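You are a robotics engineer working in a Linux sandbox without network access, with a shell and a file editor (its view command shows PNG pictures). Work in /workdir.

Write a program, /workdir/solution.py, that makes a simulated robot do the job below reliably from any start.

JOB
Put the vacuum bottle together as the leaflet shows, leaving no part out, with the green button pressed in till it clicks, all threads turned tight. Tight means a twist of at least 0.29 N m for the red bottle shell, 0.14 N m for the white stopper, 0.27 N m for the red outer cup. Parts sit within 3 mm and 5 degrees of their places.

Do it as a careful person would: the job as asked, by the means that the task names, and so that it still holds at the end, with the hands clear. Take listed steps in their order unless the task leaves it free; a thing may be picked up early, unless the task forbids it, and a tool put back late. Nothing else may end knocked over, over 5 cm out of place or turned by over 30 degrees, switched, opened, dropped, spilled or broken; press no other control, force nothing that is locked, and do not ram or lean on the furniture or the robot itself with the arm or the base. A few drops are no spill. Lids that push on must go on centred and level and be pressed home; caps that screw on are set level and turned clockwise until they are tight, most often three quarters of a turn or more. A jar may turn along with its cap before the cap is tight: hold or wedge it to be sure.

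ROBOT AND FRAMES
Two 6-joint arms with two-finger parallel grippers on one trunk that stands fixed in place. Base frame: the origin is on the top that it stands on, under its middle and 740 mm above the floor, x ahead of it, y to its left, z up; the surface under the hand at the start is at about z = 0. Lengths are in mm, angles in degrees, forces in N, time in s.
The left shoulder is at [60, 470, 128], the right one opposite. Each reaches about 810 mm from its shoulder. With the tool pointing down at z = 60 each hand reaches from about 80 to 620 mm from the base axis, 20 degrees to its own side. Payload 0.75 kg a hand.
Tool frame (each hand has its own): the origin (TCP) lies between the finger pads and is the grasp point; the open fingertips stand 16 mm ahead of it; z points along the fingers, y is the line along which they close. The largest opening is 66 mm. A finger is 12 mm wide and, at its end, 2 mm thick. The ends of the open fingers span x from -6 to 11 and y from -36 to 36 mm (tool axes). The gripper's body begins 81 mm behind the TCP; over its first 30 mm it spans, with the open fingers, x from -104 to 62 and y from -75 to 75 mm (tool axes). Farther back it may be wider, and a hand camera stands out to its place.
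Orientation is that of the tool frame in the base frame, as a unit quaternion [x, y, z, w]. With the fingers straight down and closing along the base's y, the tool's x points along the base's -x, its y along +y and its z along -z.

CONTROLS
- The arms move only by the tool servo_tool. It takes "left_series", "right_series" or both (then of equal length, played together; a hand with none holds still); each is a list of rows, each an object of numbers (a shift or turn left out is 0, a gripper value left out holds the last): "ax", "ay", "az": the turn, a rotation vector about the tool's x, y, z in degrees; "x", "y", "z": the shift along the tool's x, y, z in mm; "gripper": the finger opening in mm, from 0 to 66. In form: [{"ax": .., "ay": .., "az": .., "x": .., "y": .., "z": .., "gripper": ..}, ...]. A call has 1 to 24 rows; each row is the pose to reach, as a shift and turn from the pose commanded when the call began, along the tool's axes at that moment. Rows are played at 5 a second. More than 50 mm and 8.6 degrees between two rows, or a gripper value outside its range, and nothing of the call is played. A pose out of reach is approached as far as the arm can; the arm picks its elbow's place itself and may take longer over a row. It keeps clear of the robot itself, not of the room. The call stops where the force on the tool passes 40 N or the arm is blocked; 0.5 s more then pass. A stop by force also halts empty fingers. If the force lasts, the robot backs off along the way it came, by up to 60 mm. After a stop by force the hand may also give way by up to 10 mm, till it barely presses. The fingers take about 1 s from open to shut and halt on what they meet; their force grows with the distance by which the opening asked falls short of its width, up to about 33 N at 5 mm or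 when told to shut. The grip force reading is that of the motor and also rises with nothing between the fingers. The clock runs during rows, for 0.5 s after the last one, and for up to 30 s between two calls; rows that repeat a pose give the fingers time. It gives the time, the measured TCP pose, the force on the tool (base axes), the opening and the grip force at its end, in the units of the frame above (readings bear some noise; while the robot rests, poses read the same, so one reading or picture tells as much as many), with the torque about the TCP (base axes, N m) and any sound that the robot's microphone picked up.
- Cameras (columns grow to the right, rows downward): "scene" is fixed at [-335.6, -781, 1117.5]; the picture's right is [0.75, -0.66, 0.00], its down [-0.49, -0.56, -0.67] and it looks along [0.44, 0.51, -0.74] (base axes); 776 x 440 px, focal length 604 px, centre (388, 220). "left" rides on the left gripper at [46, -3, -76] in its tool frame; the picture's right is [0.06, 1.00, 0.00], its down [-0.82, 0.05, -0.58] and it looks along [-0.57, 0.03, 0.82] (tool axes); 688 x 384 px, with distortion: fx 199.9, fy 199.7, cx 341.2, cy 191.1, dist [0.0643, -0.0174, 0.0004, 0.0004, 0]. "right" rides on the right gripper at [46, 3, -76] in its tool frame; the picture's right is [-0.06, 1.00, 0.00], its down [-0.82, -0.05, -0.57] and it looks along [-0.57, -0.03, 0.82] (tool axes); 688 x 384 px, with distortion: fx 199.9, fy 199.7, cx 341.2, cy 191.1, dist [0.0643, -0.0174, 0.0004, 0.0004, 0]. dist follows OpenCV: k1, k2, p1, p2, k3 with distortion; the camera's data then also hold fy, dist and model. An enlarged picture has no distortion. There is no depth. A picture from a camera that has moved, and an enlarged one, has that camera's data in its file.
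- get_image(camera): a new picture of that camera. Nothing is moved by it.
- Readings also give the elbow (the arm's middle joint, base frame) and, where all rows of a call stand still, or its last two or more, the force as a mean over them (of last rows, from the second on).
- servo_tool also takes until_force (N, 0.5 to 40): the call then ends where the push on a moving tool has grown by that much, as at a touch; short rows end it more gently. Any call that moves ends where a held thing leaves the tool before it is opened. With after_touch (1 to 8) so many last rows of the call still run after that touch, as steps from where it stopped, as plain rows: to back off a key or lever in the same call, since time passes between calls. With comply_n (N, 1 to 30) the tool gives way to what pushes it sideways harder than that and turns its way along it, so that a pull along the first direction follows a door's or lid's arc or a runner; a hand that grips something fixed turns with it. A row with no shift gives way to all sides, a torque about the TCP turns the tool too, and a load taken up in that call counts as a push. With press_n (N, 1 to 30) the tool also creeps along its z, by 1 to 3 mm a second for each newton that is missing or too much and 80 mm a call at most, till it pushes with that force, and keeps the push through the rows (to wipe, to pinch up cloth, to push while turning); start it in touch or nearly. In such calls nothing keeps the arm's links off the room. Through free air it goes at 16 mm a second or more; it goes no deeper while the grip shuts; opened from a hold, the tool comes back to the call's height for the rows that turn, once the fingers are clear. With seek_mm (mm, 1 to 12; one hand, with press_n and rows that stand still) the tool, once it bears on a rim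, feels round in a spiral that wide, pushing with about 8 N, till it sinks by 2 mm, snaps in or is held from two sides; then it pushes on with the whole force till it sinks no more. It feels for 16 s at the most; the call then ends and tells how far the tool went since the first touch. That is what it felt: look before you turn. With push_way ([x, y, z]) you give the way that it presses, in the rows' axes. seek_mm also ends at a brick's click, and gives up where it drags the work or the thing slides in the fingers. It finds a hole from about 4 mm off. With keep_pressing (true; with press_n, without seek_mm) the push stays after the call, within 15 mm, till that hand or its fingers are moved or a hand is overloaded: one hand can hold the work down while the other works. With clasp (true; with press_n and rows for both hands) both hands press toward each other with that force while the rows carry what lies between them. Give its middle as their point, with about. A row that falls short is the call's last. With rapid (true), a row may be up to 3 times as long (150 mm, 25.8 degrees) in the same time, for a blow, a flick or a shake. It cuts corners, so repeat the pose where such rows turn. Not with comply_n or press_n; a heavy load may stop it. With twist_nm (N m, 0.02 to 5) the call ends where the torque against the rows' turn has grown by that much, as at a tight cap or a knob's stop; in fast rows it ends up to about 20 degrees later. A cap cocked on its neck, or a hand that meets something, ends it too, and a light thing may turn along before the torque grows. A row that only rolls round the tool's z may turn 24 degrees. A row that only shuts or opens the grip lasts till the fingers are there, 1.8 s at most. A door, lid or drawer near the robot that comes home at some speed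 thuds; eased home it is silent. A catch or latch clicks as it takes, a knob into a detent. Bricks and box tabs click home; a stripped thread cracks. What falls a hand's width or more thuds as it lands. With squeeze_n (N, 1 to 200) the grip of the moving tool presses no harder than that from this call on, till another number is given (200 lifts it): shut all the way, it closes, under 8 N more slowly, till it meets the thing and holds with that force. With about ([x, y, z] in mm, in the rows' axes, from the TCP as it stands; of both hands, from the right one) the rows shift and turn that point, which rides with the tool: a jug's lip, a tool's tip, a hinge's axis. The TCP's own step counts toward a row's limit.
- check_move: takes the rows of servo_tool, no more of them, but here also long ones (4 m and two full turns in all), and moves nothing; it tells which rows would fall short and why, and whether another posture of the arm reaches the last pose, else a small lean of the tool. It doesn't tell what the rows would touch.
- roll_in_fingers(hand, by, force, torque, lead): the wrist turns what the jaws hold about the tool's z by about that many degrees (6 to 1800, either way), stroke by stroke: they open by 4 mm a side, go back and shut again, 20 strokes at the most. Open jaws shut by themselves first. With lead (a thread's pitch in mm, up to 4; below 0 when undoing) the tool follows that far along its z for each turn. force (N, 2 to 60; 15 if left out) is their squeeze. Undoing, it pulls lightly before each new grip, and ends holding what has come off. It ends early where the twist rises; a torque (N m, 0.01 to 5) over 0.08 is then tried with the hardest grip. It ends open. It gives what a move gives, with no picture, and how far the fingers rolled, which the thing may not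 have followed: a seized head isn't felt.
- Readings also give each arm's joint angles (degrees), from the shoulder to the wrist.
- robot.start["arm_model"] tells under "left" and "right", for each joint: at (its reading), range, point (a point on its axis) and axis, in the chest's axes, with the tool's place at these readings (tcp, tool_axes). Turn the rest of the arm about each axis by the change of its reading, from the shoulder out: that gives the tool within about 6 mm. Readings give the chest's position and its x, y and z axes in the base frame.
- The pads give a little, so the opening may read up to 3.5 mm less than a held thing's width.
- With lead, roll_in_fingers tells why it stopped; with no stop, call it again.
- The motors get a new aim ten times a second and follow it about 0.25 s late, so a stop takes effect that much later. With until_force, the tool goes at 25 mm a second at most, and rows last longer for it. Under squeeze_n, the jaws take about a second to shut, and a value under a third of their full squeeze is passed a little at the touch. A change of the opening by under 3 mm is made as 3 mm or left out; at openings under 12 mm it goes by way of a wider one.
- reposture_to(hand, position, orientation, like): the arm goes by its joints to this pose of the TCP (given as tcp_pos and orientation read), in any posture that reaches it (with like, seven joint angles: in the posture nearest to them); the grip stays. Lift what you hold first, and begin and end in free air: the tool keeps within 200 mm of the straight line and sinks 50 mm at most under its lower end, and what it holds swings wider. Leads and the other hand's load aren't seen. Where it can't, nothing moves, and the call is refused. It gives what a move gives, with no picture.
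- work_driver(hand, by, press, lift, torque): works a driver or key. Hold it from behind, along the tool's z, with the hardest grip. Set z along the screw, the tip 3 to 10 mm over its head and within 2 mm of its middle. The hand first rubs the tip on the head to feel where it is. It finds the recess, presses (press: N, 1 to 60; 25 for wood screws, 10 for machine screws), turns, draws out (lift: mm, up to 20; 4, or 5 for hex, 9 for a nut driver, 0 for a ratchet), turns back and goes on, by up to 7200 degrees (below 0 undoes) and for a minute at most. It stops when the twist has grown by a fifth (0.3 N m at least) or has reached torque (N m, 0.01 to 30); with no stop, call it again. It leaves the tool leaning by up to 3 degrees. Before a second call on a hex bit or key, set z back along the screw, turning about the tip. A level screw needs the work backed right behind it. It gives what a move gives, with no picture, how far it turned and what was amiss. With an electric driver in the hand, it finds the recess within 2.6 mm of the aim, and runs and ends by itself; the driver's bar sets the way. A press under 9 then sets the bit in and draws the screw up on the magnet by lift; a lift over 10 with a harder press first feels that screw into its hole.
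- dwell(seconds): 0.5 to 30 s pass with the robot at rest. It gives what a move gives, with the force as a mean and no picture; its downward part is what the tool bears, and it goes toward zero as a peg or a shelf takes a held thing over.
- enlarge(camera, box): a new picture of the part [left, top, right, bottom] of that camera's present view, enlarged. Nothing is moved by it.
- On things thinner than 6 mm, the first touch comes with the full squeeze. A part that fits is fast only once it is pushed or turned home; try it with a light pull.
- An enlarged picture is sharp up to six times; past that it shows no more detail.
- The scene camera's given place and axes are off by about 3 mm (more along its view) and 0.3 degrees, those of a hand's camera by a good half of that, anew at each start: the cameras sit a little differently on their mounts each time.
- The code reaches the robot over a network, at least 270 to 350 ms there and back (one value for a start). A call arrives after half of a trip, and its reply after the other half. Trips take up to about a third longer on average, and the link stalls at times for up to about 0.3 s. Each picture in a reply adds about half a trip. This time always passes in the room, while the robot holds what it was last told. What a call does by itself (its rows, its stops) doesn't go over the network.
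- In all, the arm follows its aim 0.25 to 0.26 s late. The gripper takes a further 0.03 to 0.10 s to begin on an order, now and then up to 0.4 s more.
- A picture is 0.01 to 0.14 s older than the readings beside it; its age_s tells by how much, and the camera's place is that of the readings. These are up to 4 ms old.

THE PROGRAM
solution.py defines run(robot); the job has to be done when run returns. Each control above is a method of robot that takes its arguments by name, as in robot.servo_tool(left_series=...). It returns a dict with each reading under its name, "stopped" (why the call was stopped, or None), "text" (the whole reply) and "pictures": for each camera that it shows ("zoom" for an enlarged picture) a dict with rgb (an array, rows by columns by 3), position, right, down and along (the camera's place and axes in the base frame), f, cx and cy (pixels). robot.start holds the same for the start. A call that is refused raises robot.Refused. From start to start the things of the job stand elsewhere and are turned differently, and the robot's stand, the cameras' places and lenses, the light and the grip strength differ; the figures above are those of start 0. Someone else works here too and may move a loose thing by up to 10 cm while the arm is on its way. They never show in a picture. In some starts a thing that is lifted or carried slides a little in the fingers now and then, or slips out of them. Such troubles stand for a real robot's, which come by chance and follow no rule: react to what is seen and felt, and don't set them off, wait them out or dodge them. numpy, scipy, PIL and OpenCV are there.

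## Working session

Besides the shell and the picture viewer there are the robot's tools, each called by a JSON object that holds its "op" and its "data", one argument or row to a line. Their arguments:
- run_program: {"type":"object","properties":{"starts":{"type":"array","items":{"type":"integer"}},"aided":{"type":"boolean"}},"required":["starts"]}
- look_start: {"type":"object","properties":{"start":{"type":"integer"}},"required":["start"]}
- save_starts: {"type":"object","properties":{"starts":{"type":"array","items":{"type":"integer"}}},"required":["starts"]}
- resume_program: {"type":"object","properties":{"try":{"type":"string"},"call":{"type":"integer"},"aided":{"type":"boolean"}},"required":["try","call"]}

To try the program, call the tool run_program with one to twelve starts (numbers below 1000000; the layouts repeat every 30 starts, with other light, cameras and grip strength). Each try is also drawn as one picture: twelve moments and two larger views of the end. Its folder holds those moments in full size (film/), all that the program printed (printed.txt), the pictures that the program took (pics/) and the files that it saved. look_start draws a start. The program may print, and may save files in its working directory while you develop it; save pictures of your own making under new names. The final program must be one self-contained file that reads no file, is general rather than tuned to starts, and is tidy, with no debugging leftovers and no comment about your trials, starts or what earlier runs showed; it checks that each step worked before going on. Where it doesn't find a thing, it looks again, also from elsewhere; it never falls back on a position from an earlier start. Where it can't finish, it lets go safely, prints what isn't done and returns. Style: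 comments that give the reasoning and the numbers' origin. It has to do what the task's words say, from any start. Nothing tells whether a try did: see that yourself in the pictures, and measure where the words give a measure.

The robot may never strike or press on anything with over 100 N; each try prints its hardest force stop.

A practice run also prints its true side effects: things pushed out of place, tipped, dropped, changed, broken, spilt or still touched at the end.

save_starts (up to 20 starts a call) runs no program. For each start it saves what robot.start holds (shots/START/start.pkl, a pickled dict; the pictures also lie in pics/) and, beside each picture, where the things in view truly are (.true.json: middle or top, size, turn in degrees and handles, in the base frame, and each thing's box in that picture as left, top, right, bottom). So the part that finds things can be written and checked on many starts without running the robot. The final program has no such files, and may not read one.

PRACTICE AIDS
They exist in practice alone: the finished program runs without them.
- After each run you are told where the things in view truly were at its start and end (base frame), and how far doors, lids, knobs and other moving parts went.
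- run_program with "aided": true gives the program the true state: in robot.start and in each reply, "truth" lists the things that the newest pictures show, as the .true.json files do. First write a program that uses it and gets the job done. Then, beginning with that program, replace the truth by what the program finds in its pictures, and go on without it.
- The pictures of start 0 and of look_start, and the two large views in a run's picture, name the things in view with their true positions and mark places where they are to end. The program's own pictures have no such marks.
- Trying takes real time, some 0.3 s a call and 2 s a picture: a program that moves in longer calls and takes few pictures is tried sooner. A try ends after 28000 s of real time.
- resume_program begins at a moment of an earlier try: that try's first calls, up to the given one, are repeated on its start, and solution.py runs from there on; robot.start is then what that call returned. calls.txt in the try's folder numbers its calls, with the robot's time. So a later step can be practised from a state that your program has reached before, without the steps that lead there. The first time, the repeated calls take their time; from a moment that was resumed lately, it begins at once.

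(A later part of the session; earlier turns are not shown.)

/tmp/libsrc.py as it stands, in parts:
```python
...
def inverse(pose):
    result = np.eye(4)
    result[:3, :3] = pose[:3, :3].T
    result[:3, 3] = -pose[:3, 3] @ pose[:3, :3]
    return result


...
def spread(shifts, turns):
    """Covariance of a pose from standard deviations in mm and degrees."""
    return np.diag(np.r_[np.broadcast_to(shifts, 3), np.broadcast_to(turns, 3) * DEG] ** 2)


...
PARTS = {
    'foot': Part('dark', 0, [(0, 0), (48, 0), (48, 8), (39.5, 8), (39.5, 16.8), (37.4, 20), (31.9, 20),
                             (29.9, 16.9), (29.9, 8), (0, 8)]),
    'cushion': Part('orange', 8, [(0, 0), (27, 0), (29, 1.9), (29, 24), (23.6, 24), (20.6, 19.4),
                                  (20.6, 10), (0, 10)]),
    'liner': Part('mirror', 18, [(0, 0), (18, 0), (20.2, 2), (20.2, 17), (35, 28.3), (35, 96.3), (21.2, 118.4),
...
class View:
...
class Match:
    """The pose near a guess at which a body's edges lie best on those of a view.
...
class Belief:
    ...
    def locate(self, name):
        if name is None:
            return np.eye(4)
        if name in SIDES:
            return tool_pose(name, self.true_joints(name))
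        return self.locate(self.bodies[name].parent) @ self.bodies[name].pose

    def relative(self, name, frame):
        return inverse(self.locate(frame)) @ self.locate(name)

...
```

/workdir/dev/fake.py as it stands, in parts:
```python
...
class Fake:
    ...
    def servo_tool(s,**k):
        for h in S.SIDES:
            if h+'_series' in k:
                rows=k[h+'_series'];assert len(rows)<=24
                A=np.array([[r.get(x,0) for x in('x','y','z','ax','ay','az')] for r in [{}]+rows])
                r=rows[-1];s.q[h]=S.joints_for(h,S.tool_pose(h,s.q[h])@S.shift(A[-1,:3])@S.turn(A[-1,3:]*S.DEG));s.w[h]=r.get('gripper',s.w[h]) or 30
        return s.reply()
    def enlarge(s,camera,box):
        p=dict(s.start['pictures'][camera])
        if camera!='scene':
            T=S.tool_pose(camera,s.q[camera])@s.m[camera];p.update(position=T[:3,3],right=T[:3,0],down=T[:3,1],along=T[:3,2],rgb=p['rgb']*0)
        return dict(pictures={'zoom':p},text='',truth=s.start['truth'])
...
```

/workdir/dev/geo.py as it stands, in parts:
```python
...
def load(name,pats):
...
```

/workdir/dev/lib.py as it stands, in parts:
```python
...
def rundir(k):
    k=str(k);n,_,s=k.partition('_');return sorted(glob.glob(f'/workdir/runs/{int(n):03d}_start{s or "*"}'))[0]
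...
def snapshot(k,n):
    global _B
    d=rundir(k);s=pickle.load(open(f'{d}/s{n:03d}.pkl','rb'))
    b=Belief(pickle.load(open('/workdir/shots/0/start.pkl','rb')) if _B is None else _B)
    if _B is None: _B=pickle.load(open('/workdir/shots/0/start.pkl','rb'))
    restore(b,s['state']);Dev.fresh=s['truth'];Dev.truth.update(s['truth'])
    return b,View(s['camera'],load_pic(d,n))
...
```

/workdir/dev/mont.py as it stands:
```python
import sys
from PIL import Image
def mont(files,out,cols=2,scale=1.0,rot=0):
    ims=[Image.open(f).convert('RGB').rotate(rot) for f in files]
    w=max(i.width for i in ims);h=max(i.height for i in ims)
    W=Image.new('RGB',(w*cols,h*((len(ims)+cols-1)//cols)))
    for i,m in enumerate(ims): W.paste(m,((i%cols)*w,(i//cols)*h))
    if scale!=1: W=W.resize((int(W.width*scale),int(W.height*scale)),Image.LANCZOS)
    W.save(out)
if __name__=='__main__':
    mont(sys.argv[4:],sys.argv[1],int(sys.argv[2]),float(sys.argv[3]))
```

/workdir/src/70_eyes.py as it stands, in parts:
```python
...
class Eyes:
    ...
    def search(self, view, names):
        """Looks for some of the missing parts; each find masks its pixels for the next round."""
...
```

```bash
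cd /workdir && dev/S 30_62 | sed -n '/STEP cushion 1/,/STEP liner/p' | grep -v FOUND | head -20;  dev/P 30_62 cushion 44 60 | cut -c1-170 | tail -8; V=1 dev/L 30_62 54 58 | cut -c1-200; echo; dev/S 30_65 | sed -n '/STEP liner 1/,/STEP gasket/p' | head;  V=1 dev/L 30_65 92 100 | cut -c1-200
```

```text
[1 0s] STEP cushion 1 
[27 14s] LOOKOUT right 30 ['liner', 'gasket', 'bumper', 'button']
[31 59s] LOOKOUT right 0 ['gasket', 'button']
[33 69s] LOOKOUT right 60 ['gasket', 'button']
[38 76s] LOOKOUT right 25 ['gasket', 'button']
[46 90s] PLAN cushion 0.29 right
[56 110s] . servo r 7 tcp [199.4 -28.2 35.4] lag [-0.24 -0.56 -0.21 -0.07 0.01 0.11] F [0.8, 0.1, 3.0] M [-0.2, 0.0, 0.0] w 55.60 4.00 stopped in row 7 (right hand):
[57 111s] . servo r 3 tcp [199.4 -28.2 35.4] lag [0. 0. 0. 0. 0. 0.] F [1.4, 0.3, 0.7] M [-0.11, -0.06, -0.02] w 51.30 17.40 stopped in row 3 (right hand): the held th
[57 111s] GRIP cushion 51.30
[57 111s] SETBACK cushion the fingers did not close on it
[63 125s] STEP cushion 2 
[66 125s] PLAN cushion 0.29 right
[76 145s] . servo r 7 tcp [198.5 -28.5 37.6] lag [-0.04 -0.45 -0.07 -0.16 -0.27 0.11] F [0.4, -1.6, 0.7] M [0.02, -0.02, -0.04] w 52.40 0.90 stopped in row 7 (right h
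[77 147s] GRIP cushion 55.60
[79 149s] HOVER cushion 0.03 0.00
[98 180s] ON SEAT? cushion 1.04 0.51 0.48
[98 180s] SEATED? cushion 1.04 0.51 0.48
[98 180s] STEP liner 1 
[49 100s] + cushion q0.87 vis1.00 n202 sur1.2 jump [-0.5 0.2 -1.1] [-0. 0. -0.2] err[ 0.1 1. -0.1] tilt 0.5/0
[50 100s] + cushion q0.85 vis1.00 n549 sur1.0 jump [-0.1 0.2 -0.7] [ 0. -0.1 -0.3] err[0.1 1. 0. ] tilt 0.5/0
[52 103s] + cushion q0.85 vis1.00 n536 sur0.3 jump [-0.2 -0.2 -0.1] [ 0.1 -0.3 0.1] err[ 0.1 1. -0. ] tilt 0.4/0
[55 107s] + cushion q0.80 vis1.00 n609 sur0.3 jump [-0.2 -0.1 -0.1] [ 0.2 -0.1 -0.2] err[ 0.1 1. -0.1] tilt 0.4/0
[56 110s] . servo r 7 tcp [199.4 -28.2 35.4] lag [-0.24 -0.56 -0.21 -0.07 0.01 0.11] F [0.8, 0.1, 3.0] M [-0.2, 0.0, 0.0] w 55.60 4.00 stopped in row 7 (right hand): the 
[57 111s] . servo r 3 tcp [199.4 -28.2 35.4] lag [0. 0. 0. 0. 0. 0.] F [1.4, 0.3, 0.7] M [-0.11, -0.06, -0.02] w 51.30 17.40 stopped in row 3 (right hand): the held thing
[57 111s] GRIP cushion 51.30
[57 111s] SETBACK cushion the fingers did not close on it
[54 107s]   . servo r 3 tcp [199.4 -27.4  37.2] lag [-0.22 -0.59  0.2  -0.17 -0.38  0.11] F [-0.7, 0.5, 1.4] M [-0.06, -0.02, -0.04] w 65.90 0.10  
[56 110s]   . servo r 7 tcp [199.4 -28.2  35.4] lag [-0.24 -0.56 -0.21 -0.07  0.01  0.11] F [0.8, 0.1, 3.0] M [-0.2, 0.0, 0.0] w 55.60 4.00 stopped in row 7 (right hand): the held thing left the tool;
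[57 111s]   . servo r 3 tcp [199.4 -28.2  35.4] lag [0. 0. 0. 0. 0. 0.] F [1.4, 0.3, 0.7] M [-0.11, -0.06, -0.02] w 51.30 17.40 stopped in row 3 (right hand): the held thing left the tool; the command
[57 111s] GRIP cushion 51.30
[57 111s] SETBACK cushion the fingers did not close on it
[58 113s]   . repos r 0 tcp [199.3 -27.8  35.4] lag [-0.02 -1.1  -0.49 -0.01  0.1  -0.1 ] F [0.4, 1.5, 0.4] M [-0.06, -0.04, -0.02] w 55.60 5.70  

[58 94s] STEP liner 1 
[61 94s] PLAN liner 1.07 left
[73 118s] GRIP liner 24.00
[73 118s] SETBACK liner the fingers did not close on it
[77 129s] STEP liner 2 
[80 129s] PLAN liner 1.07 left
[90 150s] GRIP liner 32.10
[92 152s] HOVER liner 0.04 0.00
[111 183s] ON SEAT? liner 1.05 1.31 0.39
[111 183s] SEATED? liner 1.05 1.31 0.39
[92 152s] HOLD liner True 32.10 [0.86 0.53]
[92 152s] HOVER liner 0.04 0.00
[93 156s]   . servo l 13 tcp [307.6 117.9 204.1] lag [ 0.21 -0.01 -1.51  0.02 -0.57 -0.12] F [-2.2, 1.9, -3.4] M [0.07, 0.04, -0.06] w 32.10 27.00  
[94 156s] HOLD liner True 32.10 [0.92 0.69]
[95 156s] MISS [  2.09  -1.93 -15.44] [ 0.36 -0.08 -0.  ] sd [0.53 0.75 0.44]
[96 160s]   . servo l 4 tcp [307.3 117.1 188. ] lag [-0.28 -0.   -0.61  0.23 -0.19  0.01] F [0.7, -0.7, 1.3] M [0.04, 0.13, 0.05] w 32.10 26.90  
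[97 161s]   . servo l 2 tcp [308.9 116.3 188.8] lag [-0.05 -0.73 -0.96 -0.13 -0.28  0.11] F [0.1, -0.7, -2.0] M [0.01, 0.06, 0.03] w 32.10 27.10  
[98 162s]   . servo l 2 tcp [308.6 116.5 188.6] lag [ 0.01 -0.74 -0.96 -0.01 -0.24 -0.27] F [-0.1, 0.0, -0.7] M [0.04, 0.0, -0.06] w 32.10 26.50  
[99 162s] HOLD liner True 32.10 [0.86 0.58]
[99 162s] MISS [ 0.67 -0.3   0.55] [ 0.11 -0.23 -0.  ] sd [0.48 0.58 0.47]
[100 165s]   . servo l 6 tcp [308.7 115.  180. ] lag [-0.19 -0.21 -0.45  0.06 -0.11 -0.2 ] F [-0.6, -0.7, 0.2] M [0.01, 0.03, -0.05] w 32.10 26.90  
[100 165s] SINK liner to 10.45 F 0 got [ 0.09 -0.44  9.57]
```

```bash
cd /workdir && grep -h "GRIP" runs/030_*/log.txt | sed 's/^[^]]*\] GRIP //' | awk '{v=$NF; $NF=""; a[$0]=a[$0]" "v+0} END{for(k in a) print k":"a[k]}'
```

```text
button : 16.4 16.5 18.5 16.2 16.2 16.2
gasket : 3.1 4 3.5 3 3.3 3.3 3.6 3.3 3.2 3.2 3.5 3.8 0 3.3
inner cup : 46.4 46.8 46.7 46.2 46.7
shell : 51.1 48.4 49.1 49.1 49.4 49.6 49.4 49.4 48.8 49.4 48.6 48.9 49.1 47.7 48.6 49.2 49.2 49.2 48.8 48.8 49.2 49.6 49.2 48.8 48.8 49.1 48.8 49.1 48.5 49.2 49.2 48.5 49 49.3 49.3 48.7 48.7 49.1 49.3 49.3 49.1
liner : 31.6 31.6 32.1 24 32.1 32.2 31.4 31.6 32 32 31.6 31.7 32.3
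cushion : 55 55.2 51.3 55.6 55.5 55.1 52.2 55.5 55.1 55.1 54.8 54.8 55.4 51.8 55.4 55.7 55.4 55.4
stopper : 39 38.6 38.4 39 38.6 39 38.7 38.7 37.8 38.5 38.9 38.9 38 38.7 38 38.9 38 38.6 38.6 37.7 38.6 38.9
strainer : 30.8 30.2 30.3 30.3 30.3 30.7 30.7
ring : 31.6 31.6 31.5 31.4 31.5 31.4 31.6 31.5
outer cup : 57.2 58 57.2 57.8 58 57 57.9 57.9 57.6 57.6 57.5 57.9 57.9 57.8 57.8 57.8 57.1 57.7 57.7 57.7 56.8
bumper : 2.3 3.6 3.2 3.3 3.7 4.2 3.3 3.2 3.1
```

```bash
cd /workdir && V=3 dev/P 30_65 liner 64 79 | cut -c1-200 | tail -22; ls runs/030_start65/v0[67]*; python3 dev/mont.py /tmp/a.png 2 0.7 runs/030_start65/v069.jpg runs/030_start65/v071.jpg
```

```text
[64 103s] + liner q0.64 vis0.93 n470 sur0.9 jump [-0.2 -0.2 0.2] [-0.3 3.6 -1.9] err[ 4.5 -0.4 0.1] tilt 0.2/0
[65 107s] . servo l 3 tcp [313.4 -43.9 178.5] lag [ 0.19 -0.21 -1.29 -0.1 -0.56 0.24] F [-1.9, 4.0, -1.4] M [0.05, 0.05, 0.03] w 48.90 0.00 
[66 107s] + liner q0.60 vis0.93 n461 sur0.7 jump [-0.1 -0.1 0.1] [-0.1 1.5 -1. ] err[ 4.4 -0.3 0.1] tilt 0.2/0
[67 109s] . servo l 2 tcp [314. -45.4 177.9] lag [ 0.02 -0.34 -0.67 -0.41 -0.19 0.3 ] F [0.2, -0.9, 0.2] M [0.07, 0.04, 0.0] w 48.90 0.20 
[68 110s] . servo l 5 tcp [320.3 -58.6 152.8] lag [ 0.28 -0.6 -0.82 0.06 -0.58 -0.4 ] F [-2.5, 4.3, -1.3] M [-0.03, 0.0, -0.02] w 48.90 0.20 
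[69 110s] + liner q0.60 vis0.91 n442 sur0.6 jump [-0.2 -0.2 0. ] [ 0.2 -3.1 1.2] err[ 4.4 -0.1 0.1] tilt 0.2/0
[70 112s] . servo l 2 tcp [320.3 -57.4 150.6] lag [-0.02 -1.3 -0.78 0.16 0.42 -0.29] F [2.4, -3.4, 1.9] M [0.07, 0.03, 0.03] w 48.90 0.10 
[71 114s] . servo l 2 tcp [319.7 -57.1 155.3] lag [ 0.02 -1.85 -0.4 0.06 -0.01 -0.06] F [1.3, -5.4, 0.1] M [0.03, -0.02, 0.02] w 48.90 0.00 
[72 115s] . servo l 2 tcp [320.6 -57.7 152.1] lag [-0.01 -0.36 -0.61 0.1 0.31 -0.45] F [-0.1, -0.5, 0.9] M [0.03, 0.0, -0.02] w 48.90 0.00 
[73 118s] . servo l 12 tcp [320.4 -57.5 151.7] lag [-0.02 -0.41 -0.54 0.2 0.11 -0.25] F [-1.6, 1.4, 4.1] M [-0.03, -0.08, 0.07] w 24.00 1.40 
[73 118s] GRIP liner 24.00
[73 118s] SETBACK liner the fingers did not close on it
[74 120s] . servo l 2 tcp [319.9 -56.7 151.7] lag [ 0.01 -1.15 -0.37 -0.04 0.01 -0.13] F [0.5, 0.5, 3.7] M [-0.09, -0.05, 0.0] w 24.00 1.50 
[75 122s] . servo l 5 tcp [320.4 -56.4 151.8] lag [ 0. -1.14 -0.37 -0.24 0. -0.13] F [1.1, -0.9, 0.9] M [-0.01, 0.01, 0.03] w 43.20 0.00 
[76 124s] . servo l 5 tcp [306.7 -34.9 186.9] lag [-0.09 -1.99 -0.13 -0.15 -0.09 0.15] F [2.6, -4.3, -0.3] M [0.01, 0.01, -0.03] w 43.20 0.00 
[77 129s] . servo l 20 tcp [266.9 452.1 237.2] lag [ 0.38 -0.24 -0.18 -0.22 -0.11 0.23] F [2.1, 0.1, 1.4] M [-0.04, -0.01, 0.04] w 66.00 0.10 
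[77 129s] STEP liner 2 
[78 129s] + liner q0.54 vis0.96 n235 sur0.3 jump [ 0.1 -0.1 0.2] [ 0. -1.4 -1.5] err[ 3.4 -1.1 0.1] tilt 0.2/0
[79 129s] + liner q0.54 vis0.96 n206 sur0.2 jump [ 0.1 -0.1 0.2] [ 0. -0.7 -0.8] err[ 3.4 -1.1 0.1] tilt 0.2/0
runs/030_start65/v060.jpg
runs/030_start65/v061.jpg
runs/030_start65/v063.jpg
runs/030_start65/v064.jpg
runs/030_start65/v066.jpg
runs/030_start65/v069.jpg
runs/030_start65/v078.jpg
runs/030_start65/v079.jpgTraceback (most recent call last):
  File "/workdir/dev/mont.py", line 11, in <module>
    mont(sys.argv[4:],sys.argv[1],int(sys.argv[2]),float(sys.argv[3]))
    ~~~~^^^^^^^^^^^^^^^^^^^^^^^^^^^^^^^^^^^^^^^^^^^^^^^^^^^^^^^^^^^^^^
  File "/workdir/dev/mont.py", line 4, in mont
    ims=[Image.open(f).convert('RGB').rotate(rot) for f in files]
         ~~~~~~~~~~^^^
    fp = builtins.open(filename, "rb")
FileNotFoundError: [Errno 2] No such file or directory: 'runs/030_start65/v071.jpg'
```

```bash
cd /workdir && python3 dev/mont.py /tmp/a.png 2 0.7 runs/030_start65/v066.jpg runs/030_start65/v069.jpg; V=2 dev/L 30_65 63 69 | cut -c1-150 | sed 's/  */ /g' | grep -v "liner" | head -24; dev/P 30_65 liner 80 92 | cut -c1-150 | head
```

```text
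[63 103s] LOOK left camera f190
[63 103s] + left q0.89 vis1.00 n139 sur0.2 jump [ 0. 0. -0.] [ 0. -0.1 0. ] 
[63 103s] + board q0.85 vis0.42 n136 sur0.9 jump [ 2.5 -0.8 -1.6] [0.2 0.2 0. ] 
[63 103s] + bumper q0.63 vis0.86 n136 sur0.8 jump [-0.3 0.4 0.3] [-0.2 -0.3 0.2] err[ 4.9 -1.4 -0.1] tilt 0.3/0
[63 103s] + outer cup q0.72 vis1.00 n62 sur0.5 jump [ 0.2 0.4 -0. ] [-0.2 0.2 0. ] err[ 4.4 -2.2 0.4] tilt 11.8/12
[63 103s] + gasket q0.58 vis1.00 n125 sur0.6 jump [0.1 0.2 0.4] [-0.1 -0.1 0. ] err[ 3.7 -1.3 -0.4] tilt 0.3/0
[63 103s] + button q0.77 vis1.00 n70 sur0.4 jump [ 0.2 -0.2 0.1] [-0. -0.1 0. ] err[ 4.1 -1.3 0. ] tilt 0.2/0
[63 103s] joints [-0.43 0.39 -0.09 1.83 -1.31 0.52 -0.13 0.05 -0.21 -0.07 0.06 0.01]
[64 103s] LOOK left camera f409
[64 103s] + left q0.92 vis0.66 n115 sur0.2 jump [ 0. -0. 0.1] [ 0. -0. 0.] 
[64 103s] + board q0.87 vis0.35 n111 sur1.3 jump [-0. 0. 0.5] [-0. -0.1 -0. ] 
[64 103s] + bumper q0.88 vis0.86 n294 sur0.6 jump [-0.1 0.2 0. ] [-0.1 -0.4 0.1] err[ 4.8 -1.1 -0.1] tilt 0.3/0
[64 103s] + outer cup q0.71 vis0.28 n28 sur0.8 jump [ 0.4 -0.2 0.2] [-0. 0. 0.] err[ 4.8 -1.9 -0.2] tilt 11.8/12
[64 103s] + gasket q0.74 vis1.00 n142 sur1.0 jump [-0.1 0.3 -0.1] [-0.4 -1.5 0.1] err[ 3.7 -1.1 -0.4] tilt 0.2/0
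[64 103s] + button q0.83 vis1.00 n70 sur1.3 jump [-0.3 0.4 -0.2] [-0. -0. 0.] err[ 4. -1.1 0.2] tilt 0.2/0
[64 103s] joints [-0.44 0.38 -0.09 1.86 -1.26 0.5 -0.13 0.07 -0.25 -0.05 0.12 0. ]
[66 107s] LOOK left camera f395
[66 107s] + left q0.89 vis0.70 n121 sur0.2 jump [-0. -0. 0.1] [ 0. -0. 0.] 
[66 107s] + board q0.87 vis0.32 n102 sur0.4 jump [-0.1 0.2 -0.1] [ 0. -0. 0.] 
[66 107s] + bumper q0.86 vis0.84 n290 sur0.5 jump [ 0.2 0. -0. ] [-0. 0.1 -0.1] err[ 4.9 -1.1 -0.1] tilt 0.3/0
[66 107s] + outer cup q0.65 vis0.30 n30 sur0.9 jump [ 0.4 -0.2 0.2] [-0. -0. 0.] err[ 4.9 -1.8 -0.4] tilt 11.8/12
[66 107s] + gasket q0.78 vis1.00 n141 sur0.6 jump [0. 0.1 0. ] [-0.3 -1. 0. ] err[ 3.7 -1.1 -0.4] tilt 0.3/0
[66 107s] + button q0.85 vis1.00 n69 sur0.4 jump [-0. 0.1 -0. ] [-0. -0. 0.] err[ 4. -1.1 0.2] tilt 0.2/0
[66 107s] joints [-0.44 0.38 -0.09 1.86 -1.25 0.49 -0.11 0.07 -0.24 -0.03 0.11 0.01]
[80 129s] + liner q0.62 vis0.76 n235 sur0.4 jump [-0. -0.1 -0.1] [-0.1 -1.6 -1.6] err[ 3.4 -1.1 0.1] tilt 0.2/0
[80 129s] PLAN liner 1.07 left
[82 136s] + liner q0.61 vis0.96 n230 sur1.3 jump [ 0.7 -0.2 0.7] [-0.1 0.5 -0.3] err[ 3.4 -1.1 0.1] tilt 0.2/0
[83 136s] + liner q0.63 vis0.93 n467 sur0.4 jump [ 0. 0. -0.1] [-0.2 2.9 -1.4] err[ 3.4 -1. 0. ] tilt 0.2/0
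[85 140s] + liner q0.63 vis0.93 n462 sur1.1 jump [ 0.3 -0.1 0.5] [-0.1 1.8 -0.9] err[ 3.4 -0.9 0. ] tilt 0.2/0
[88 144s] + liner q0.57 vis0.91 n444 sur0.8 jump [ 0.2 -0.2 -0. ] [ 0.3 -4. 1.7] err[ 3.4 -0.8 0. ] tilt 0.1/0
[90 150s] GRIP liner 32.10
[92 152s] + liner q0.56 vis0.90 n436 sur0.7 jump [-0.3 0.1 1.1] [-0.5 0. 0. ] err[ 4.3 0.3 -0.3] tilt 0.2/1
[92 152s] HOLD liner True 32.10 [0.86 0.53]
[92 152s] HOVER liner 0.04 0.00
```

View /tmp/a.png

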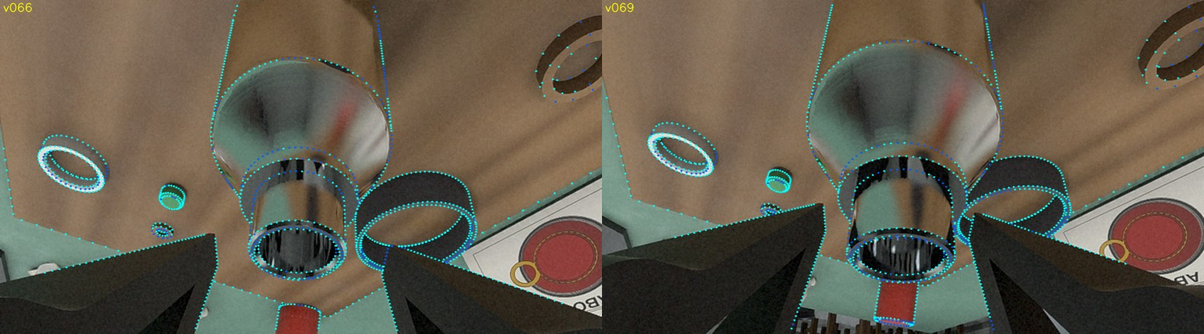

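```bash
cd /workdir && cat > solution.py <<'E'
import numpy as np, cv2
def run(robot):
    ims=[]
    for ws in ([48.8,45.7,42.6,39.5,36.4],[33.3],[30.2],[27.1],[23.8]):
        r=robot.servo_tool(left_series=[{'gripper':w} for w in ws+ws[-1:]*2])
        print(r['left_width'],r['left_finger_force'])
        a=robot.enlarge(camera='left',box=[241,40,441,152])['pictures']['zoom']['rgb']
        ims.append(cv2.resize(a,(500,280)))
    cv2.imwrite('m.png',np.vstack([np.hstack(ims[:3]),np.hstack(ims[3:]+[ims[0]*0])])[...,::-1])
E
```

```text
(no output)
```

{"op": "resume_program", "data": {
  "try": "030_start65",
  "call": 72
}}

```text
start 65: the program ran to its end; ended at 127 s after 10 calls; force stops 0; side effects: tea flask liner is still touched; picture: runs/031_start65/film.png
truly, at the start (base frame, mm): orange cushion middle [169.0, 286.0, 18.0], turned -127.0 degrees; bottle liner middle [318.0, -60.0, 81.0], turned -90.0 degrees; white gasket middle [224.0, -229.0, 14.0], turned -175.0 degrees; grey bumper ring middle [474.0, -126.0, 23.0], turned -102.0 degrees; yellow carrying ring middle [345.0, 517.0, 12.0], turned 156.0 degrees; tea strainer middle [500.0, 135.0, 30.0], turned 147.0 degrees; cream inner cup middle [512.0, 233.0, 30.0], turned 66.0 degrees; red bottle shell middle [454.0, 335.0, 51.0], turned 11.0 degrees; white stopper middle [202.0, 414.0, 23.0], turned -175.0 degrees; green pouring button middle [293.0, -216.0, 15.0], turned -132.0 degrees; red outer cup middle [504.0, -356.0, 38.0], turned -31.0 degrees; yellow teacloth middle [307.0, -454.0, 26.0], its own corners [[311.0, -423.0, 1.0], [401.0, -496.0, 1.0], [336.0, -396.0, 1.0], [192.0, -466.0, 1.0]], 17% lying open; bottle foot middle [308.0, 110.0, 18.0],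 turned -90.0 degrees; bottle work board middle [363.0, 110.0, 10.0], turned -90.0 degrees
truly, at the end (base frame, mm): orange cushion middle [306.0, 112.0, 28.0], turned -157.0 degrees; bottle liner middle [322.0, -69.0, 82.0], turned -91.0 degrees; white gasket middle [224.0, -229.0, 14.0], turned -175.0 degrees; grey bumper ring middle [474.0, -126.0, 23.0], turned -102.0 degrees; yellow carrying ring middle [345.0, 517.0, 12.0], turned 156.0 degrees; cream inner cup middle [512.0, 233.0, 30.0], turned 66.0 degrees; red bottle shell middle [454.0, 335.0, 51.0], turned 11.0 degrees; white stopper middle [202.0, 414.0, 23.0], turned -175.0 degrees; green pouring button middle [293.0, -216.0, 15.0], turned -132.0 degrees; red outer cup middle [504.0, -356.0, 38.0], turned -31.0 degrees; bottle foot middle [307.0, 111.0, 18.0], turned -90.0 degrees; bottle work board middle [363.0, 110.0, 10.0], turned -90.0 degrees; yellow teacloth middle [307.0, -454.0, 26.0], its own corners [[311.0, -423.0, 1.0], [401.0, -496.0, 1.0], [336.0, -396.0, 1.0], [192.0, -466.0, 1.0]], 17% lying open; leaflet middle [658.0, 75.0, 133.0], turned -90.0 degrees
36.0 0.1
33.6 1.3
31.5 3.3
27.9 1.5
24.3 1.6
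```

View /workdir/runs/031_start65/m.png

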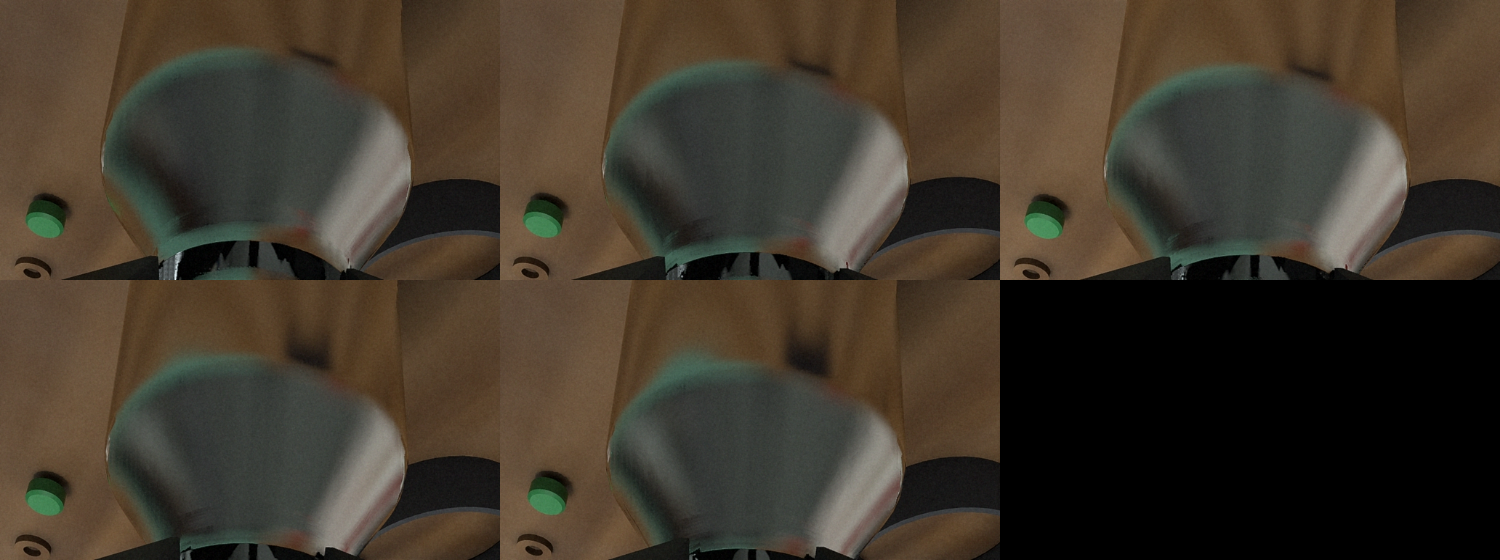

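```bash
cd /workdir && cat > /tmp/t.py <<'E'
import sys; sys.path.insert(0,'/workdir/dev')
from lib import *
b,v=snapshot('30_65',69);b.fit=None
mount=b.bodies['left camera'].pose
D=pickle.load(open(rundir('30_65')+'/data.pkl','rb'))
b.joints['left']=D[71]['q']['left'];b.offsets=D[71]['err']
G=b.relative('liner','left camera')
def show(tag,T):
    T=mount@T;a,d=T[:3,3],T[:3,2];p=a+d*(16-a[2])/d[2];print(tag,'axis crosses tip plane at',p,'part z',(16-a[2])/d[2],'dir',d)
show('believed',G)
fs=sorted(glob.glob(rundir('31')+'/pics/*_zoom.png'),key=lambda f:int(os.path.basename(f).split('_')[0]))[-5:]
R=np.kron(np.eye(2),inverse(b.locate('left camera'))[:3,:3]);ims=[]
for f in fs:
    j=json.load(open(f[:-3]+'json'));j['rgb']=np.array(Image.open(f).convert('RGB'));v=View('left camera',j)
    m=Match(v,lambda p:[(PARTS['liner'],p)],np.zeros(3),G,R@spread(1.5,(3,3,.1))@R.T,[]);G=m.pose;show(f'{m.quality:.2f}',G)
print(D[71]['r']['left_tcp_pos'], b.locate('left')[:3,:3])
E
python3 /tmp/t.py
```

```text
believed axis crosses tip plane at [ 5.68  0.01 16.  ] part z 126.82638163696532 dir [-0.5   0.   -0.86]
0.50 axis crosses tip plane at [-4.94 -0.1  16.  ] part z 129.98893516170972 dir [-0.56 -0.01 -0.83]
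0.52 axis crosses tip plane at [-8.66  0.78 16.  ] part z 131.3089292814022 dir [-0.58  0.01 -0.81]
0.56 axis crosses tip plane at [-9.43  0.9  16.  ] part z 131.56216193188075 dir [-0.58  0.01 -0.82]
0.53 axis crosses tip plane at [-13.68   0.34  16.  ] part z 134.98587387174015 dir [-0.61 -0.   -0.79]
0.54 axis crosses tip plane at [-16.09  -0.27  16.  ] part z 137.40370146325782 dir [-0.62 -0.01 -0.79]
[318.7, -53.3, 152.2] [[-0.43  0.87  0.25]
 [ 0.75  0.5  -0.43]
 [-0.5   0.   -0.86]]
```

```bash
cd /workdir && dev/S 30_68 | sed -n '/STEP liner 1/,/STEP shell 3/p'; dev/L 30_68 | sed -n '/STEP shell 1/,/STEP shell 3/p' | grep "SINK" | tail -22 | sed 's/  */ /g' | cut -c1-80; dev/L 30_68 | grep PUSH | cut -c1-80
```

```text
[72 120s] STEP liner 1 
[75 120s] PLAN liner 0.18 right
[87 144s] GRIP liner 32.20
[89 146s] HOVER liner 0.09 0.00
[110 183s] ON SEAT? liner 0.59 1.44 0.60
[110 183s] SEATED? liner 0.59 1.44 0.60
[110 183s] STEP gasket 1 
[113 183s] PLAN gasket 0.19 right
[121 199s] GRIP gasket 3.30
[123 202s] HOVER gasket 0.16 19.10
[139 232s] ON SEAT? gasket 0.67 16.95 0.44
[139 232s] PRESS gasket 0.27 ('right',) (0,)
[163 276s] SEATED? gasket 0.51 0.01 0.90
[163 276s] STEP shell 1 
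[166 276s] PLAN shell 4.91 left
[177 298s] GRIP shell 48.80
[179 300s] HOVER shell 0.03 6.00
[228 378s] SETBACK shell it does not go down to its seat
[231 384s] STEP shell 2 
[231 384s] HOVER shell 0.03 6.00
[263 437s] SETBACK shell it does not go down to its seat
[266 444s] STEP shell 3 
[224 370s] SINK shell to 8.00 F 0 got [-0.55 -3.72 11.73]
[225 372s] SINK shell to 8.00 F 4 got [ 3.22 -1.4 11.37]
[226 374s] SINK shell to 3.37 F 0 got [ 4.54 -5.06 11.91]
[227 376s] SINK shell to 3.91 F 4 got [ 3.54 -3.13 11.66]
[228 378s] SINK shell to 3.66 F 8 got [ 3.72 -3.27 11.22]
[241 396s] SINK shell to 152.82 F 0 got [ 1.67 -1.32 154.06]
[242 398s] SINK shell to 147.00 F 0 got [ 1.51 -0.79 148.9 ]
[243 400s] SINK shell to 147.00 F 0 got [ 0.24 1.03 147.73]
[244 402s] SINK shell to 127.73 F 0 got [ 1.18 -1.93 128.99]
[245 405s] SINK shell to 108.99 F 0 got [ 0.62 -2.2 110.62]
[246 408s] SINK shell to 90.62 F 0 got [ 0.11 -1.88 89.82]
[247 410s] SINK shell to 69.82 F 0 got [ 1.55 -1.66 72.22]
[248 413s] SINK shell to 52.22 F 0 got [-0.6 -2.03 53.53]
[249 415s] SINK shell to 33.53 F 0 got [-0.76 -3.91 35.38]
[250 417s] SINK shell to 31.00 F 0 got [ 0.27 -0.4 32.64]
[251 419s] SINK shell to 31.00 F 0 got [-2.23 -1.04 30.98]
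[258 428s] SINK shell to 12.89 F 0 got [-0.67 0.63 14.13]
[259 430s] SINK shell to 8.00 F 0 got [ 0.48 -2.55 11.92]
[260 431s] SINK shell to 8.00 F 4 got [ 1.19 -2.17 11.34]
[261 434s] SINK shell to 3.34 F 0 got [ 2.22 -3.8 11.65]
[262 436s] SINK shell to 3.65 F 4 got [ 2.33 -3.8 11.47]
[263 437s] SINK shell to 3.47 F 8 got [ 2.02 -3.87 11.27]
[150 252s] PUSH 4 sunk 5.81 off [0.39 1.62] F [1.3, 2.1, 8.4] None
[151 254s] PUSH 4 sunk 11.54 off [0.52 1.96] F [1.1, 2.0, 7.8] None
[152 255s] PUSH 4 sunk 16.08 off [0.62 1.9 ] F [2.0, 3.5, 12.2] None
[153 256s] PUSH 4 sunk 16.08 off [0.43 1.4 ] F [2.5, 3.3, 13.0] None
[154 258s] PUSH 9 sunk 16.29 off [-0.16  0.81] F [1.3, 2.7, 16.2] None
[155 259s] PUSH 14 sunk 16.43 off [-0.35  0.42] F [2.3, 4.1, 21.5] None
[156 261s] PUSH 19 sunk 16.43 off [-0.14  0.54] F [2.6, 4.5, 27.9] None
[157 262s] PUSH 24 sunk 16.43 off [-0.43  0.11] F [0.9, 1.7, 28.8] None
```

```bash
cd /workdir && cat > dev/tr.py <<'E'
"""tr.py RUN_START regex [from to]: the true state of things whenever it changes"""
import sys,pickle,glob,re
n,s=sys.argv[1].split('_');d=glob.glob(f'/workdir/runs/{int(n):03d}_start{s}')[0];last={}
a,b=map(int,sys.argv[3:5]) if len(sys.argv)>3 else (0,1e9)
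for x in pickle.load(open(d+'/data.pkl','rb')):
    if x['control']!='enlarge' or not a<=x['n']<=b: continue
    out=[]
    for t in x['r'].get('truth') or []:
        if re.search(sys.argv[2],t['name']):
            v=f"{[int(c) for c in t['centre']]}t{t['tilt']}y{t['yaw']:.0f}".replace(' ','')
            if last.get(t['name'])!=v: out.append(t['name'].split()[-1]+v);last[t['name']]=v
    if out: print(x['n'],' '.join(out))
E
python3 dev/tr.py 30_68 "shell|foot|liner|gasket|cushion" 105 300; dev/P 30_68 "shell|foot" 214 262 | grep -v SINK | cut -c1-140 | head -30; ls runs/030_start68/v2[12]* runs/030_start68/v25*
```

```text
107 cushion[307,-40,28]t0y40 liner[307,-41,98]t0y33 gasket[225,-344,14]t0y158 shell[365,155,51]t90y129 foot[307,-40,18]t0y-90
123 gasket[224,-346,54]t0y162
125 gasket[309,-41,199]t0y145
128 gasket[307,-40,182]t0y145
136 liner[308,-41,98]t0y33 gasket[308,-41,172]t1y145
160 liner[307,-41,98]t0y33 gasket[308,-41,155]t0y145
179 shell[362,155,91]t90y-19
183 shell[311,-41,276]t1y103
190 shell[307,-40,263]t1y103
194 shell[306,-38,258]t1y103
199 shell[306,-39,258]t2y103
205 shell[308,-39,267]t2y104
217 liner[307,-40,98]t0y33 gasket[308,-40,155]t0y145 shell[308,-40,121]t1y105
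222 shell[307,-39,126]t1y105
229 cushion[308,-40,28]t0y40 liner[309,-40,98]t1y31 gasket[311,-39,155]t2y143 shell[309,-40,114]t1y104
233 cushion[307,-40,28]t0y40 liner[308,-41,98]t0y31 gasket[308,-41,156]t0y143 shell[307,-39,276]t1y103
240 shell[308,-38,261]t1y105
257 shell[308,-41,124]t1y105
264 cushion[307,-41,28]t0y39 liner[308,-42,98]t1y31 gasket[309,-43,155]t1y142 shell[308,-42,114]t1y105
268 liner[307,-41,98]t0y31 gasket[308,-41,156]t0y143 shell[309,-39,277]t0y104
271 shell[307,-39,263]t0y104
281 shell[307,-41,122]t1y103
285 shell[308,-42,125]t1y103
294 liner[309,-42,98]t1y30 gasket[310,-43,155]t2y141 shell[309,-42,114]t1y103
298 liner[307,-41,98]t0y30 gasket[308,-41,156]t0y141 shell[309,-38,276]t1y104
[217 360s] + shell q0.48 vis0.78 n364 sur1.5 jump [ 0.1 -0.3 1.3] [-0.8 -0. 0.1] err[-0.7 1.1 -2.1] tilt 0.8/1
[217 360s] HOLD shell True 48.80 [0.75 0.49]
[217 360s] MISS [-1.62 -0.11 4.21] [-0.34 0.73 -0. ] sd [0.58 0.48 0.42]
[222 365s] + shell q0.47 vis0.78 n364 sur0.3 jump [-0. 0. 0.3] [-0.2 -0. 0. ] err[-0.9 0.7 -1.4] tilt 0.6/1
[222 365s] HOLD shell True 48.80 [0.76 0.48]
[222 365s] MISS [-0.37 0.08 -1.53] [0.14 0.54 0. ] sd [0.55 0.5 0.4 ]
[228 378s] SETBACK shell it does not go down to its seat
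[229 378s] + shell q0.55 vis0.79 n325 sur0.5 jump [ 0. 0.3 -0.3] [ 0.1 -0. -0. ] err[-0.4 -0.2 -1.1] tilt 1.2/1
[229 378s] HOLD shell True 48.80 [0.71 0.5 ]
[231 384s] STEP shell 2 
[231 384s] HOVER shell 0.03 6.00
[233 386s] + shell q0.54 vis0.79 n322 sur0.4 jump [0.2 0.1 0.4] [-0.4 0. 0.2] err[-0.6 0.5 -0.6] tilt 0.2/1
[233 386s] HOLD shell True 48.80 [0.71 0.46]
[234 386s] + foot q0.85 vis0.71 n262 sur0.8 jump [-0.3 -0. 0.1] [-0. -0.6 -0.8] err[-0.2 1.4 0.1] tilt 0.6/0
[234 386s] + shell q0.69 vis0.92 n366 sur1.6 jump [ 0.7 -0.9 0.8] [ 0.5 -0.1 0.8] err[ 0.1 1.1 -0.5] tilt 0.6/1
[234 386s] MISS [ 0.06 -1.56 -13.45] [-0.55 -0.27 -0. ] sd [0.54 0.65 0.42]
[240 394s] + shell q0.45 vis0.78 n364 sur0.4 jump [-0.2 0.2 -0. ] [-0.3 -0. -0.2] err[-0.9 0.1 1.9] tilt 1.0/1
[240 394s] HOLD shell True 48.80 [0.76 0.48]
[240 394s] MISS [ 0.24 0.66 -0.82] [ 0.9 -0.41 0. ] sd [0.95 1.29 1.35]
[251 419s] MISS [ 2.23 1.04 -9.98] [ 0.2 -0.32 -0. ] sd [2.29 2.13 3.87]
[257 425s] + shell q0.47 vis0.78 n364 sur0.3 jump [ 0. -0.1 -0.2] [ 0.2 -0. -0. ] err[-0.3 0.8 -1.1] tilt 1.0/1
[257 425s] HOLD shell True 48.80 [0.75 0.47]
[257 425s] MISS [-0.25 0.24 0.11] [-0.85 -0.45 -0. ] sd [0.6 0.47 0.41]
runs/030_start68/v217.jpg
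runs/030_start68/v222.jpg
runs/030_start68/v229.jpg
runs/030_start68/v257.jpg
```

```bash
cd /workdir && dev/S 30_84 | sed -n '/STEP gasket 1/,$p' | head -44 | cut -c1-150; python3 dev/tr.py 30_84 "liner|gasket" 120 400
```

```text
[126 216s] STEP gasket 1 
[130 222s] PLAN gasket 0.89 right
[139 239s] GRIP gasket 3.80
[141 241s] HOVER gasket 0.05 17.60
[165 284s] ASIDE gasket 0.03 left
[165 284s] SETBACK gasket there is no free way
[165 284s] STEP gasket 2 
[166 284s] ON STACK? gasket 0
[169 284s] LOOKOUT right 30 ['gasket']
[173 296s] ON STACK? gasket 0
[173 296s] LOOKOUT right 0 ['gasket']
[176 302s] ON STACK? gasket 0
[176 302s] LOOKOUT right 60 ['gasket']
[182 310s] ON STACK? gasket 0
[182 310s] LOOKOUT right 25 ['gasket']
[185 317s] ON STACK? gasket 0
[185 317s] LOOKOUT right 75 ['gasket']
[190 324s] ON STACK? gasket 0
[190 324s] LOOKOUT right -15 ['gasket']
[194 335s] ON STACK? gasket 0
[194 335s] LOOKOUT left -40 ['gasket']
[198 345s] ON STACK? gasket 0
[198 345s] LOOKOUT left -10 ['gasket']
[198 345s] SETBACK gasket there is no free way
[200 353s] STEP gasket 3 
[201 353s] ON STACK? gasket 0
[204 353s] LOOKOUT right 30 ['gasket']
[208 363s] ON STACK? gasket 0
[208 363s] LOOKOUT right 0 ['gasket']
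[211 369s] ON STACK? gasket 0
[211 369s] LOOKOUT right 60 ['gasket']
[217 377s] ON STACK? gasket 0
[217 377s] LOOKOUT right 25 ['gasket']
[220 385s] ON STACK? gasket 0
[220 385s] LOOKOUT right 75 ['gasket']
[225 391s] ON STACK? gasket 0.83
[225 391s] ON SEAT? gasket 0.45 -11.19 0.49
[225 391s] ON SEAT? gasket 0.45 -11.19 0.49
[225 391s] PRESS gasket 0.59 ('right',) (-15,)
[246 432s] ASIDE gasket 0.03 left
[246 432s] SETBACK gasket there is no free way
[246 432s] STEP gasket 4 
[247 432s] ON STACK? gasket 0
[250 432s] LOOKOUT right 30 ['gasket']
120 liner[308,11,98]t0y43 gasket[225,-378,14]t0y-87
141 gasket[225,-377,54]t1y-89
144 gasket[305,15,198]t1y29
151 gasket[307,11,178]t0y28
162 liner[308,11,98]t0y42 gasket[309,15,169]t33y27
227 liner[310,13,99]t2y44 gasket[313,19,169]t35y28
229 liner[310,12,99]t2y45 gasket[313,17,169]t33y30
243 liner[301,10,99]t4y51 gasket[297,16,169]t33y35
246 liner[306,9,98]t0y53 gasket[307,13,169]t33y39
263 liner[306,3,100]t5y54 gasket[308,1,170]t29y42
274 liner[307,9,98]t0y56 gasket[307,14,169]t34y44
312 liner[306,9,99]t0y56 gasket[307,14,169]t35y44
314 liner[305,11,99]t2y57 gasket[303,16,169]t35y47
328 liner[308,9,98]t0y60 gasket[306,16,168]t44y50
332 gasket[305,15,168]t43y49
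361 liner[305,7,99]t2y61 gasket[299,16,168]t45y44
366 liner[307,9,98]t0y65 gasket[303,19,168]t45y52
398 liner[305,8,99]t2y65 gasket[299,16,168]t45y52
```

```bash
cd /workdir && V=3 dev/P 30_84 "gasket|liner" 150 165 | cut -c1-150 | sed 's/lag[^F]*F/F/'; python3 dev/mont.py /tmp/a.png 2 0.7 runs/030_start84/v151.jpg runs/030_start84/v162.jpg runs/030_start84/v165.jpg runs/030_start84/v166.jpg; for s in 61 73; do python3 dev/tr.py 30_$s "gasket" | head -14 | tr '\n' ' '; dev/S 30_$s | sed -n '/STEP gasket 1/,/STEP shell 1/p'; done
```

```text
[150 258s] . servo r 2 tcp [292.4 19.5 195.9] F [2.4, 3.6, 1.4] M [-0.03, 0.02, -0.04] w 3.80 32.00 
[151 258s] + liner q0.55 vis0.66 n329 sur1.7 jump [-0.6 -0.7 0.3] [ 0. 0.5 -0.8] err[-0.8 -1.7 1.6] tilt 0.1/0
[151 258s] + gasket q0.69 vis0.61 n286 sur0.6 jump [-0. -0.3 0.2] [0.4 0.5 0.4] err[-0.4 -2.1 1.7] tilt 0.2/0
[151 258s] HOLD gasket True 3.80 [0.68 0.82]
[151 258s] MISS [0.66 0.42 2.85] [0.22 0.03 0. ] sd [0.46 0.38 0.5 ]
[152 260s] . servo r 2 tcp [293.5 20.2 203.2] F [2.3, 2.2, -1.1] M [-0.04, 0.08, -0.05] w 3.80 31.80 
[153 261s] . servo r 2 tcp [291.7 17.4 196.1] F [1.3, 3.7, 2.1] M [0.01, 0.01, 0.06] w 3.80 31.70 
[154 263s] . servo r 2 tcp [293. 19.4 199.5] F [-1.0, -0.7, -1.6] M [-0.01, 0.01, 0.05] w 3.80 32.10 
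[155 264s] . servo r 2 tcp [292.3 19. 199.3] F [-0.7, -2.6, -1.6] M [-0.01, -0.04, 0.01] w 3.80 31.60 
[156 266s] . servo r 5 tcp [292.4 20.1 192.4] F [0.6, 0.3, 1.9] M [-0.07, -0.04, 0.02] w 3.80 31.60 
[156 266s] SINK gasket to 18.41 F 0 got [ 0.48 0.82 19.51]
[157 268s] . servo r 4 tcp [292.3 19.8 191. ] F [1.6, 1.4, 0.1] M [0.02, -0.02, -0.02] w 3.80 31.80 
[157 268s] SINK gasket to 17.60 F 0 got [ 0.35 0.47 18.04]
[158 269s] . servo r 4 tcp [291.4 19.8 191.5] F [-1.2, -3.4, -1.8] M [0.06, -0.05, -0.01] w 3.80 32.00 
[158 269s] SINK gasket to 17.60 F 0 got [-0.61 0.48 18.53]
[159 270s] . servo r 2 tcp [292.3 21.5 194.5] F [0.4, 1.2, -0.1] M [-0.06, 0.03, 0.01] w 3.80 31.90 
[160 272s] . servo r 5 tcp [291.8 20.3 194.1] F [-1.1, -2.2, -1.5] M [0.03, -0.04, 0.02] w 14.70 0.10 
[161 274s] . servo r 5 tcp [288.2 11.6 242.5] F [0.5, 0.7, -1.3] M [0.05, 0.0, -0.01] w 14.70 0.10 
[162 274s] + liner q0.60 vis0.77 n363 sur1.0 jump [-0.5 -0.7 0.8] [-0. 1. -0.9] err[-0.6 -1.9 1.5] tilt 0.1/0
[162 274s] - gasket q0.34 vis0.92 n305 sur2.7 jump [-0.6 -5.3 -0.8] [ 2.3 -1.8 -2.7] err[-1.8 -4.9 8.3] tilt 0.3/33
[163 280s] . servo r 17 tcp [ 426.4 -462.8 282.4] F [3.0, 0.3, 2.0] M [-0.01, 0.02, -0.04] w 65.30 0.10 
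[164 284s] . servo r 16 tcp [ 182.1 -642.3 238.3] F [1.2, -1.1, 1.2] M [0.05, 0.02, -0.03] w 65.30 0.00 
[165 284s] + liner q0.59 vis0.77 n397 sur1.7 jump [-0.3 -0.7 0.7] [ 0.4 -1.3 -1.6] err[-0.7 -1.8 1.6] tilt 0.2/0
[165 284s] - gasket q0.30 vis0.86 n210 sur2.7 jump [0.2 5.7 0.9] [ 1.7 -0.3 0.1] err[-2. -4.6 8.4] tilt 0.3/33
[165 284s] ASIDE gasket 0.03 left
[165 284s] SETBACK gasket there is no free way
[165 284s] STEP gasket 2 
1 gasket[210,-365,14]t0y17 149 gasket[209,-365,53]t0y15 152 gasket[303,12,198]t1y120 158 gasket[308,9,181]t0y121 164 gasket[308,9,172]t1y121 185 gasket[308,9,166]t10y121 208 gasket[308,10,155]t0y121 293 gasket[308,10,155]t0y122 311 gasket[309,8,155]t1y120 315 gasket[308,9,155]t0y120 367 gasket[308,9,155]t0y119 395 gasket[309,6,156]t2y120 399 gasket[308,9,155]t0y120 469 gasket[309,9,156]t0y98 [136 238s] STEP gasket 1 
[139 238s] PLAN gasket 0.98 right
[147 255s] GRIP gasket 4.00
[149 257s] HOVER gasket 0.03 17.60
[167 290s] ON SEAT? gasket 0.32 17.15 1.39
[167 290s] PRESS gasket 0.59 ('left',) (-15,)
[187 323s] ASIDE gasket 0.03 left
[190 328s] SEATED? gasket 1.01 11.25 10.31
[190 328s] SETBACK gasket it is not home
[192 335s] STEP gasket 2 
[192 335s] ON SEAT? gasket 1.01 11.25 10.31
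[192 335s] ON SEAT? gasket 1.01 11.25 10.31
[192 335s] PRESS gasket 0.59 ('left',) (-15,)
[210 365s] SEATED? gasket 1.13 0.77 1.15
[210 365s] STEP shell 1 
1 gasket[193,-232,14]t0y179 209 gasket[192,-233,55]t2y-178 211 gasket[307,12,196]t0y-165 218 gasket[307,11,181]t0y-165 224 gasket[306,11,172]t2y-165 247 gasket[307,10,166]t13y-165 275 gasket[307,12,155]t0y-165 340 gasket[307,11,155]t0y-166 384 gasket[307,12,155]t0y-167 412 gasket[307,12,155]t0y-169 426 gasket[307,13,155]t0y-172 592 gasket[307,14,155]t0y-172 635 gasket[306,14,155]t0y-173 659 gasket[306,15,155]t0y-174 [193 374s] STEP gasket 1 
[196 374s] PLAN gasket 0.37 right
[207 397s] GRIP gasket 3.30
[209 399s] HOVER gasket 0.05 17.60
[228 436s] ON SEAT? gasket 0.89 17.71 1.39
[228 436s] PRESS gasket 0.59 ('left',) (-15,)
[249 472s] ASIDE gasket 0.03 left
[252 476s] SEATED? gasket 1.50 11.49 12.99
[252 476s] SETBACK gasket it is not home
[254 484s] STEP gasket 2 
[254 484s] ON SEAT? gasket 1.50 11.49 12.99
[254 484s] ON SEAT? gasket 1.50 11.49 12.99
[254 484s] PRESS gasket 0.59 ('left',) (-15,)
[277 522s] SEATED? gasket 0.99 0.26 0.98
[277 522s] STEP shell 1 
```

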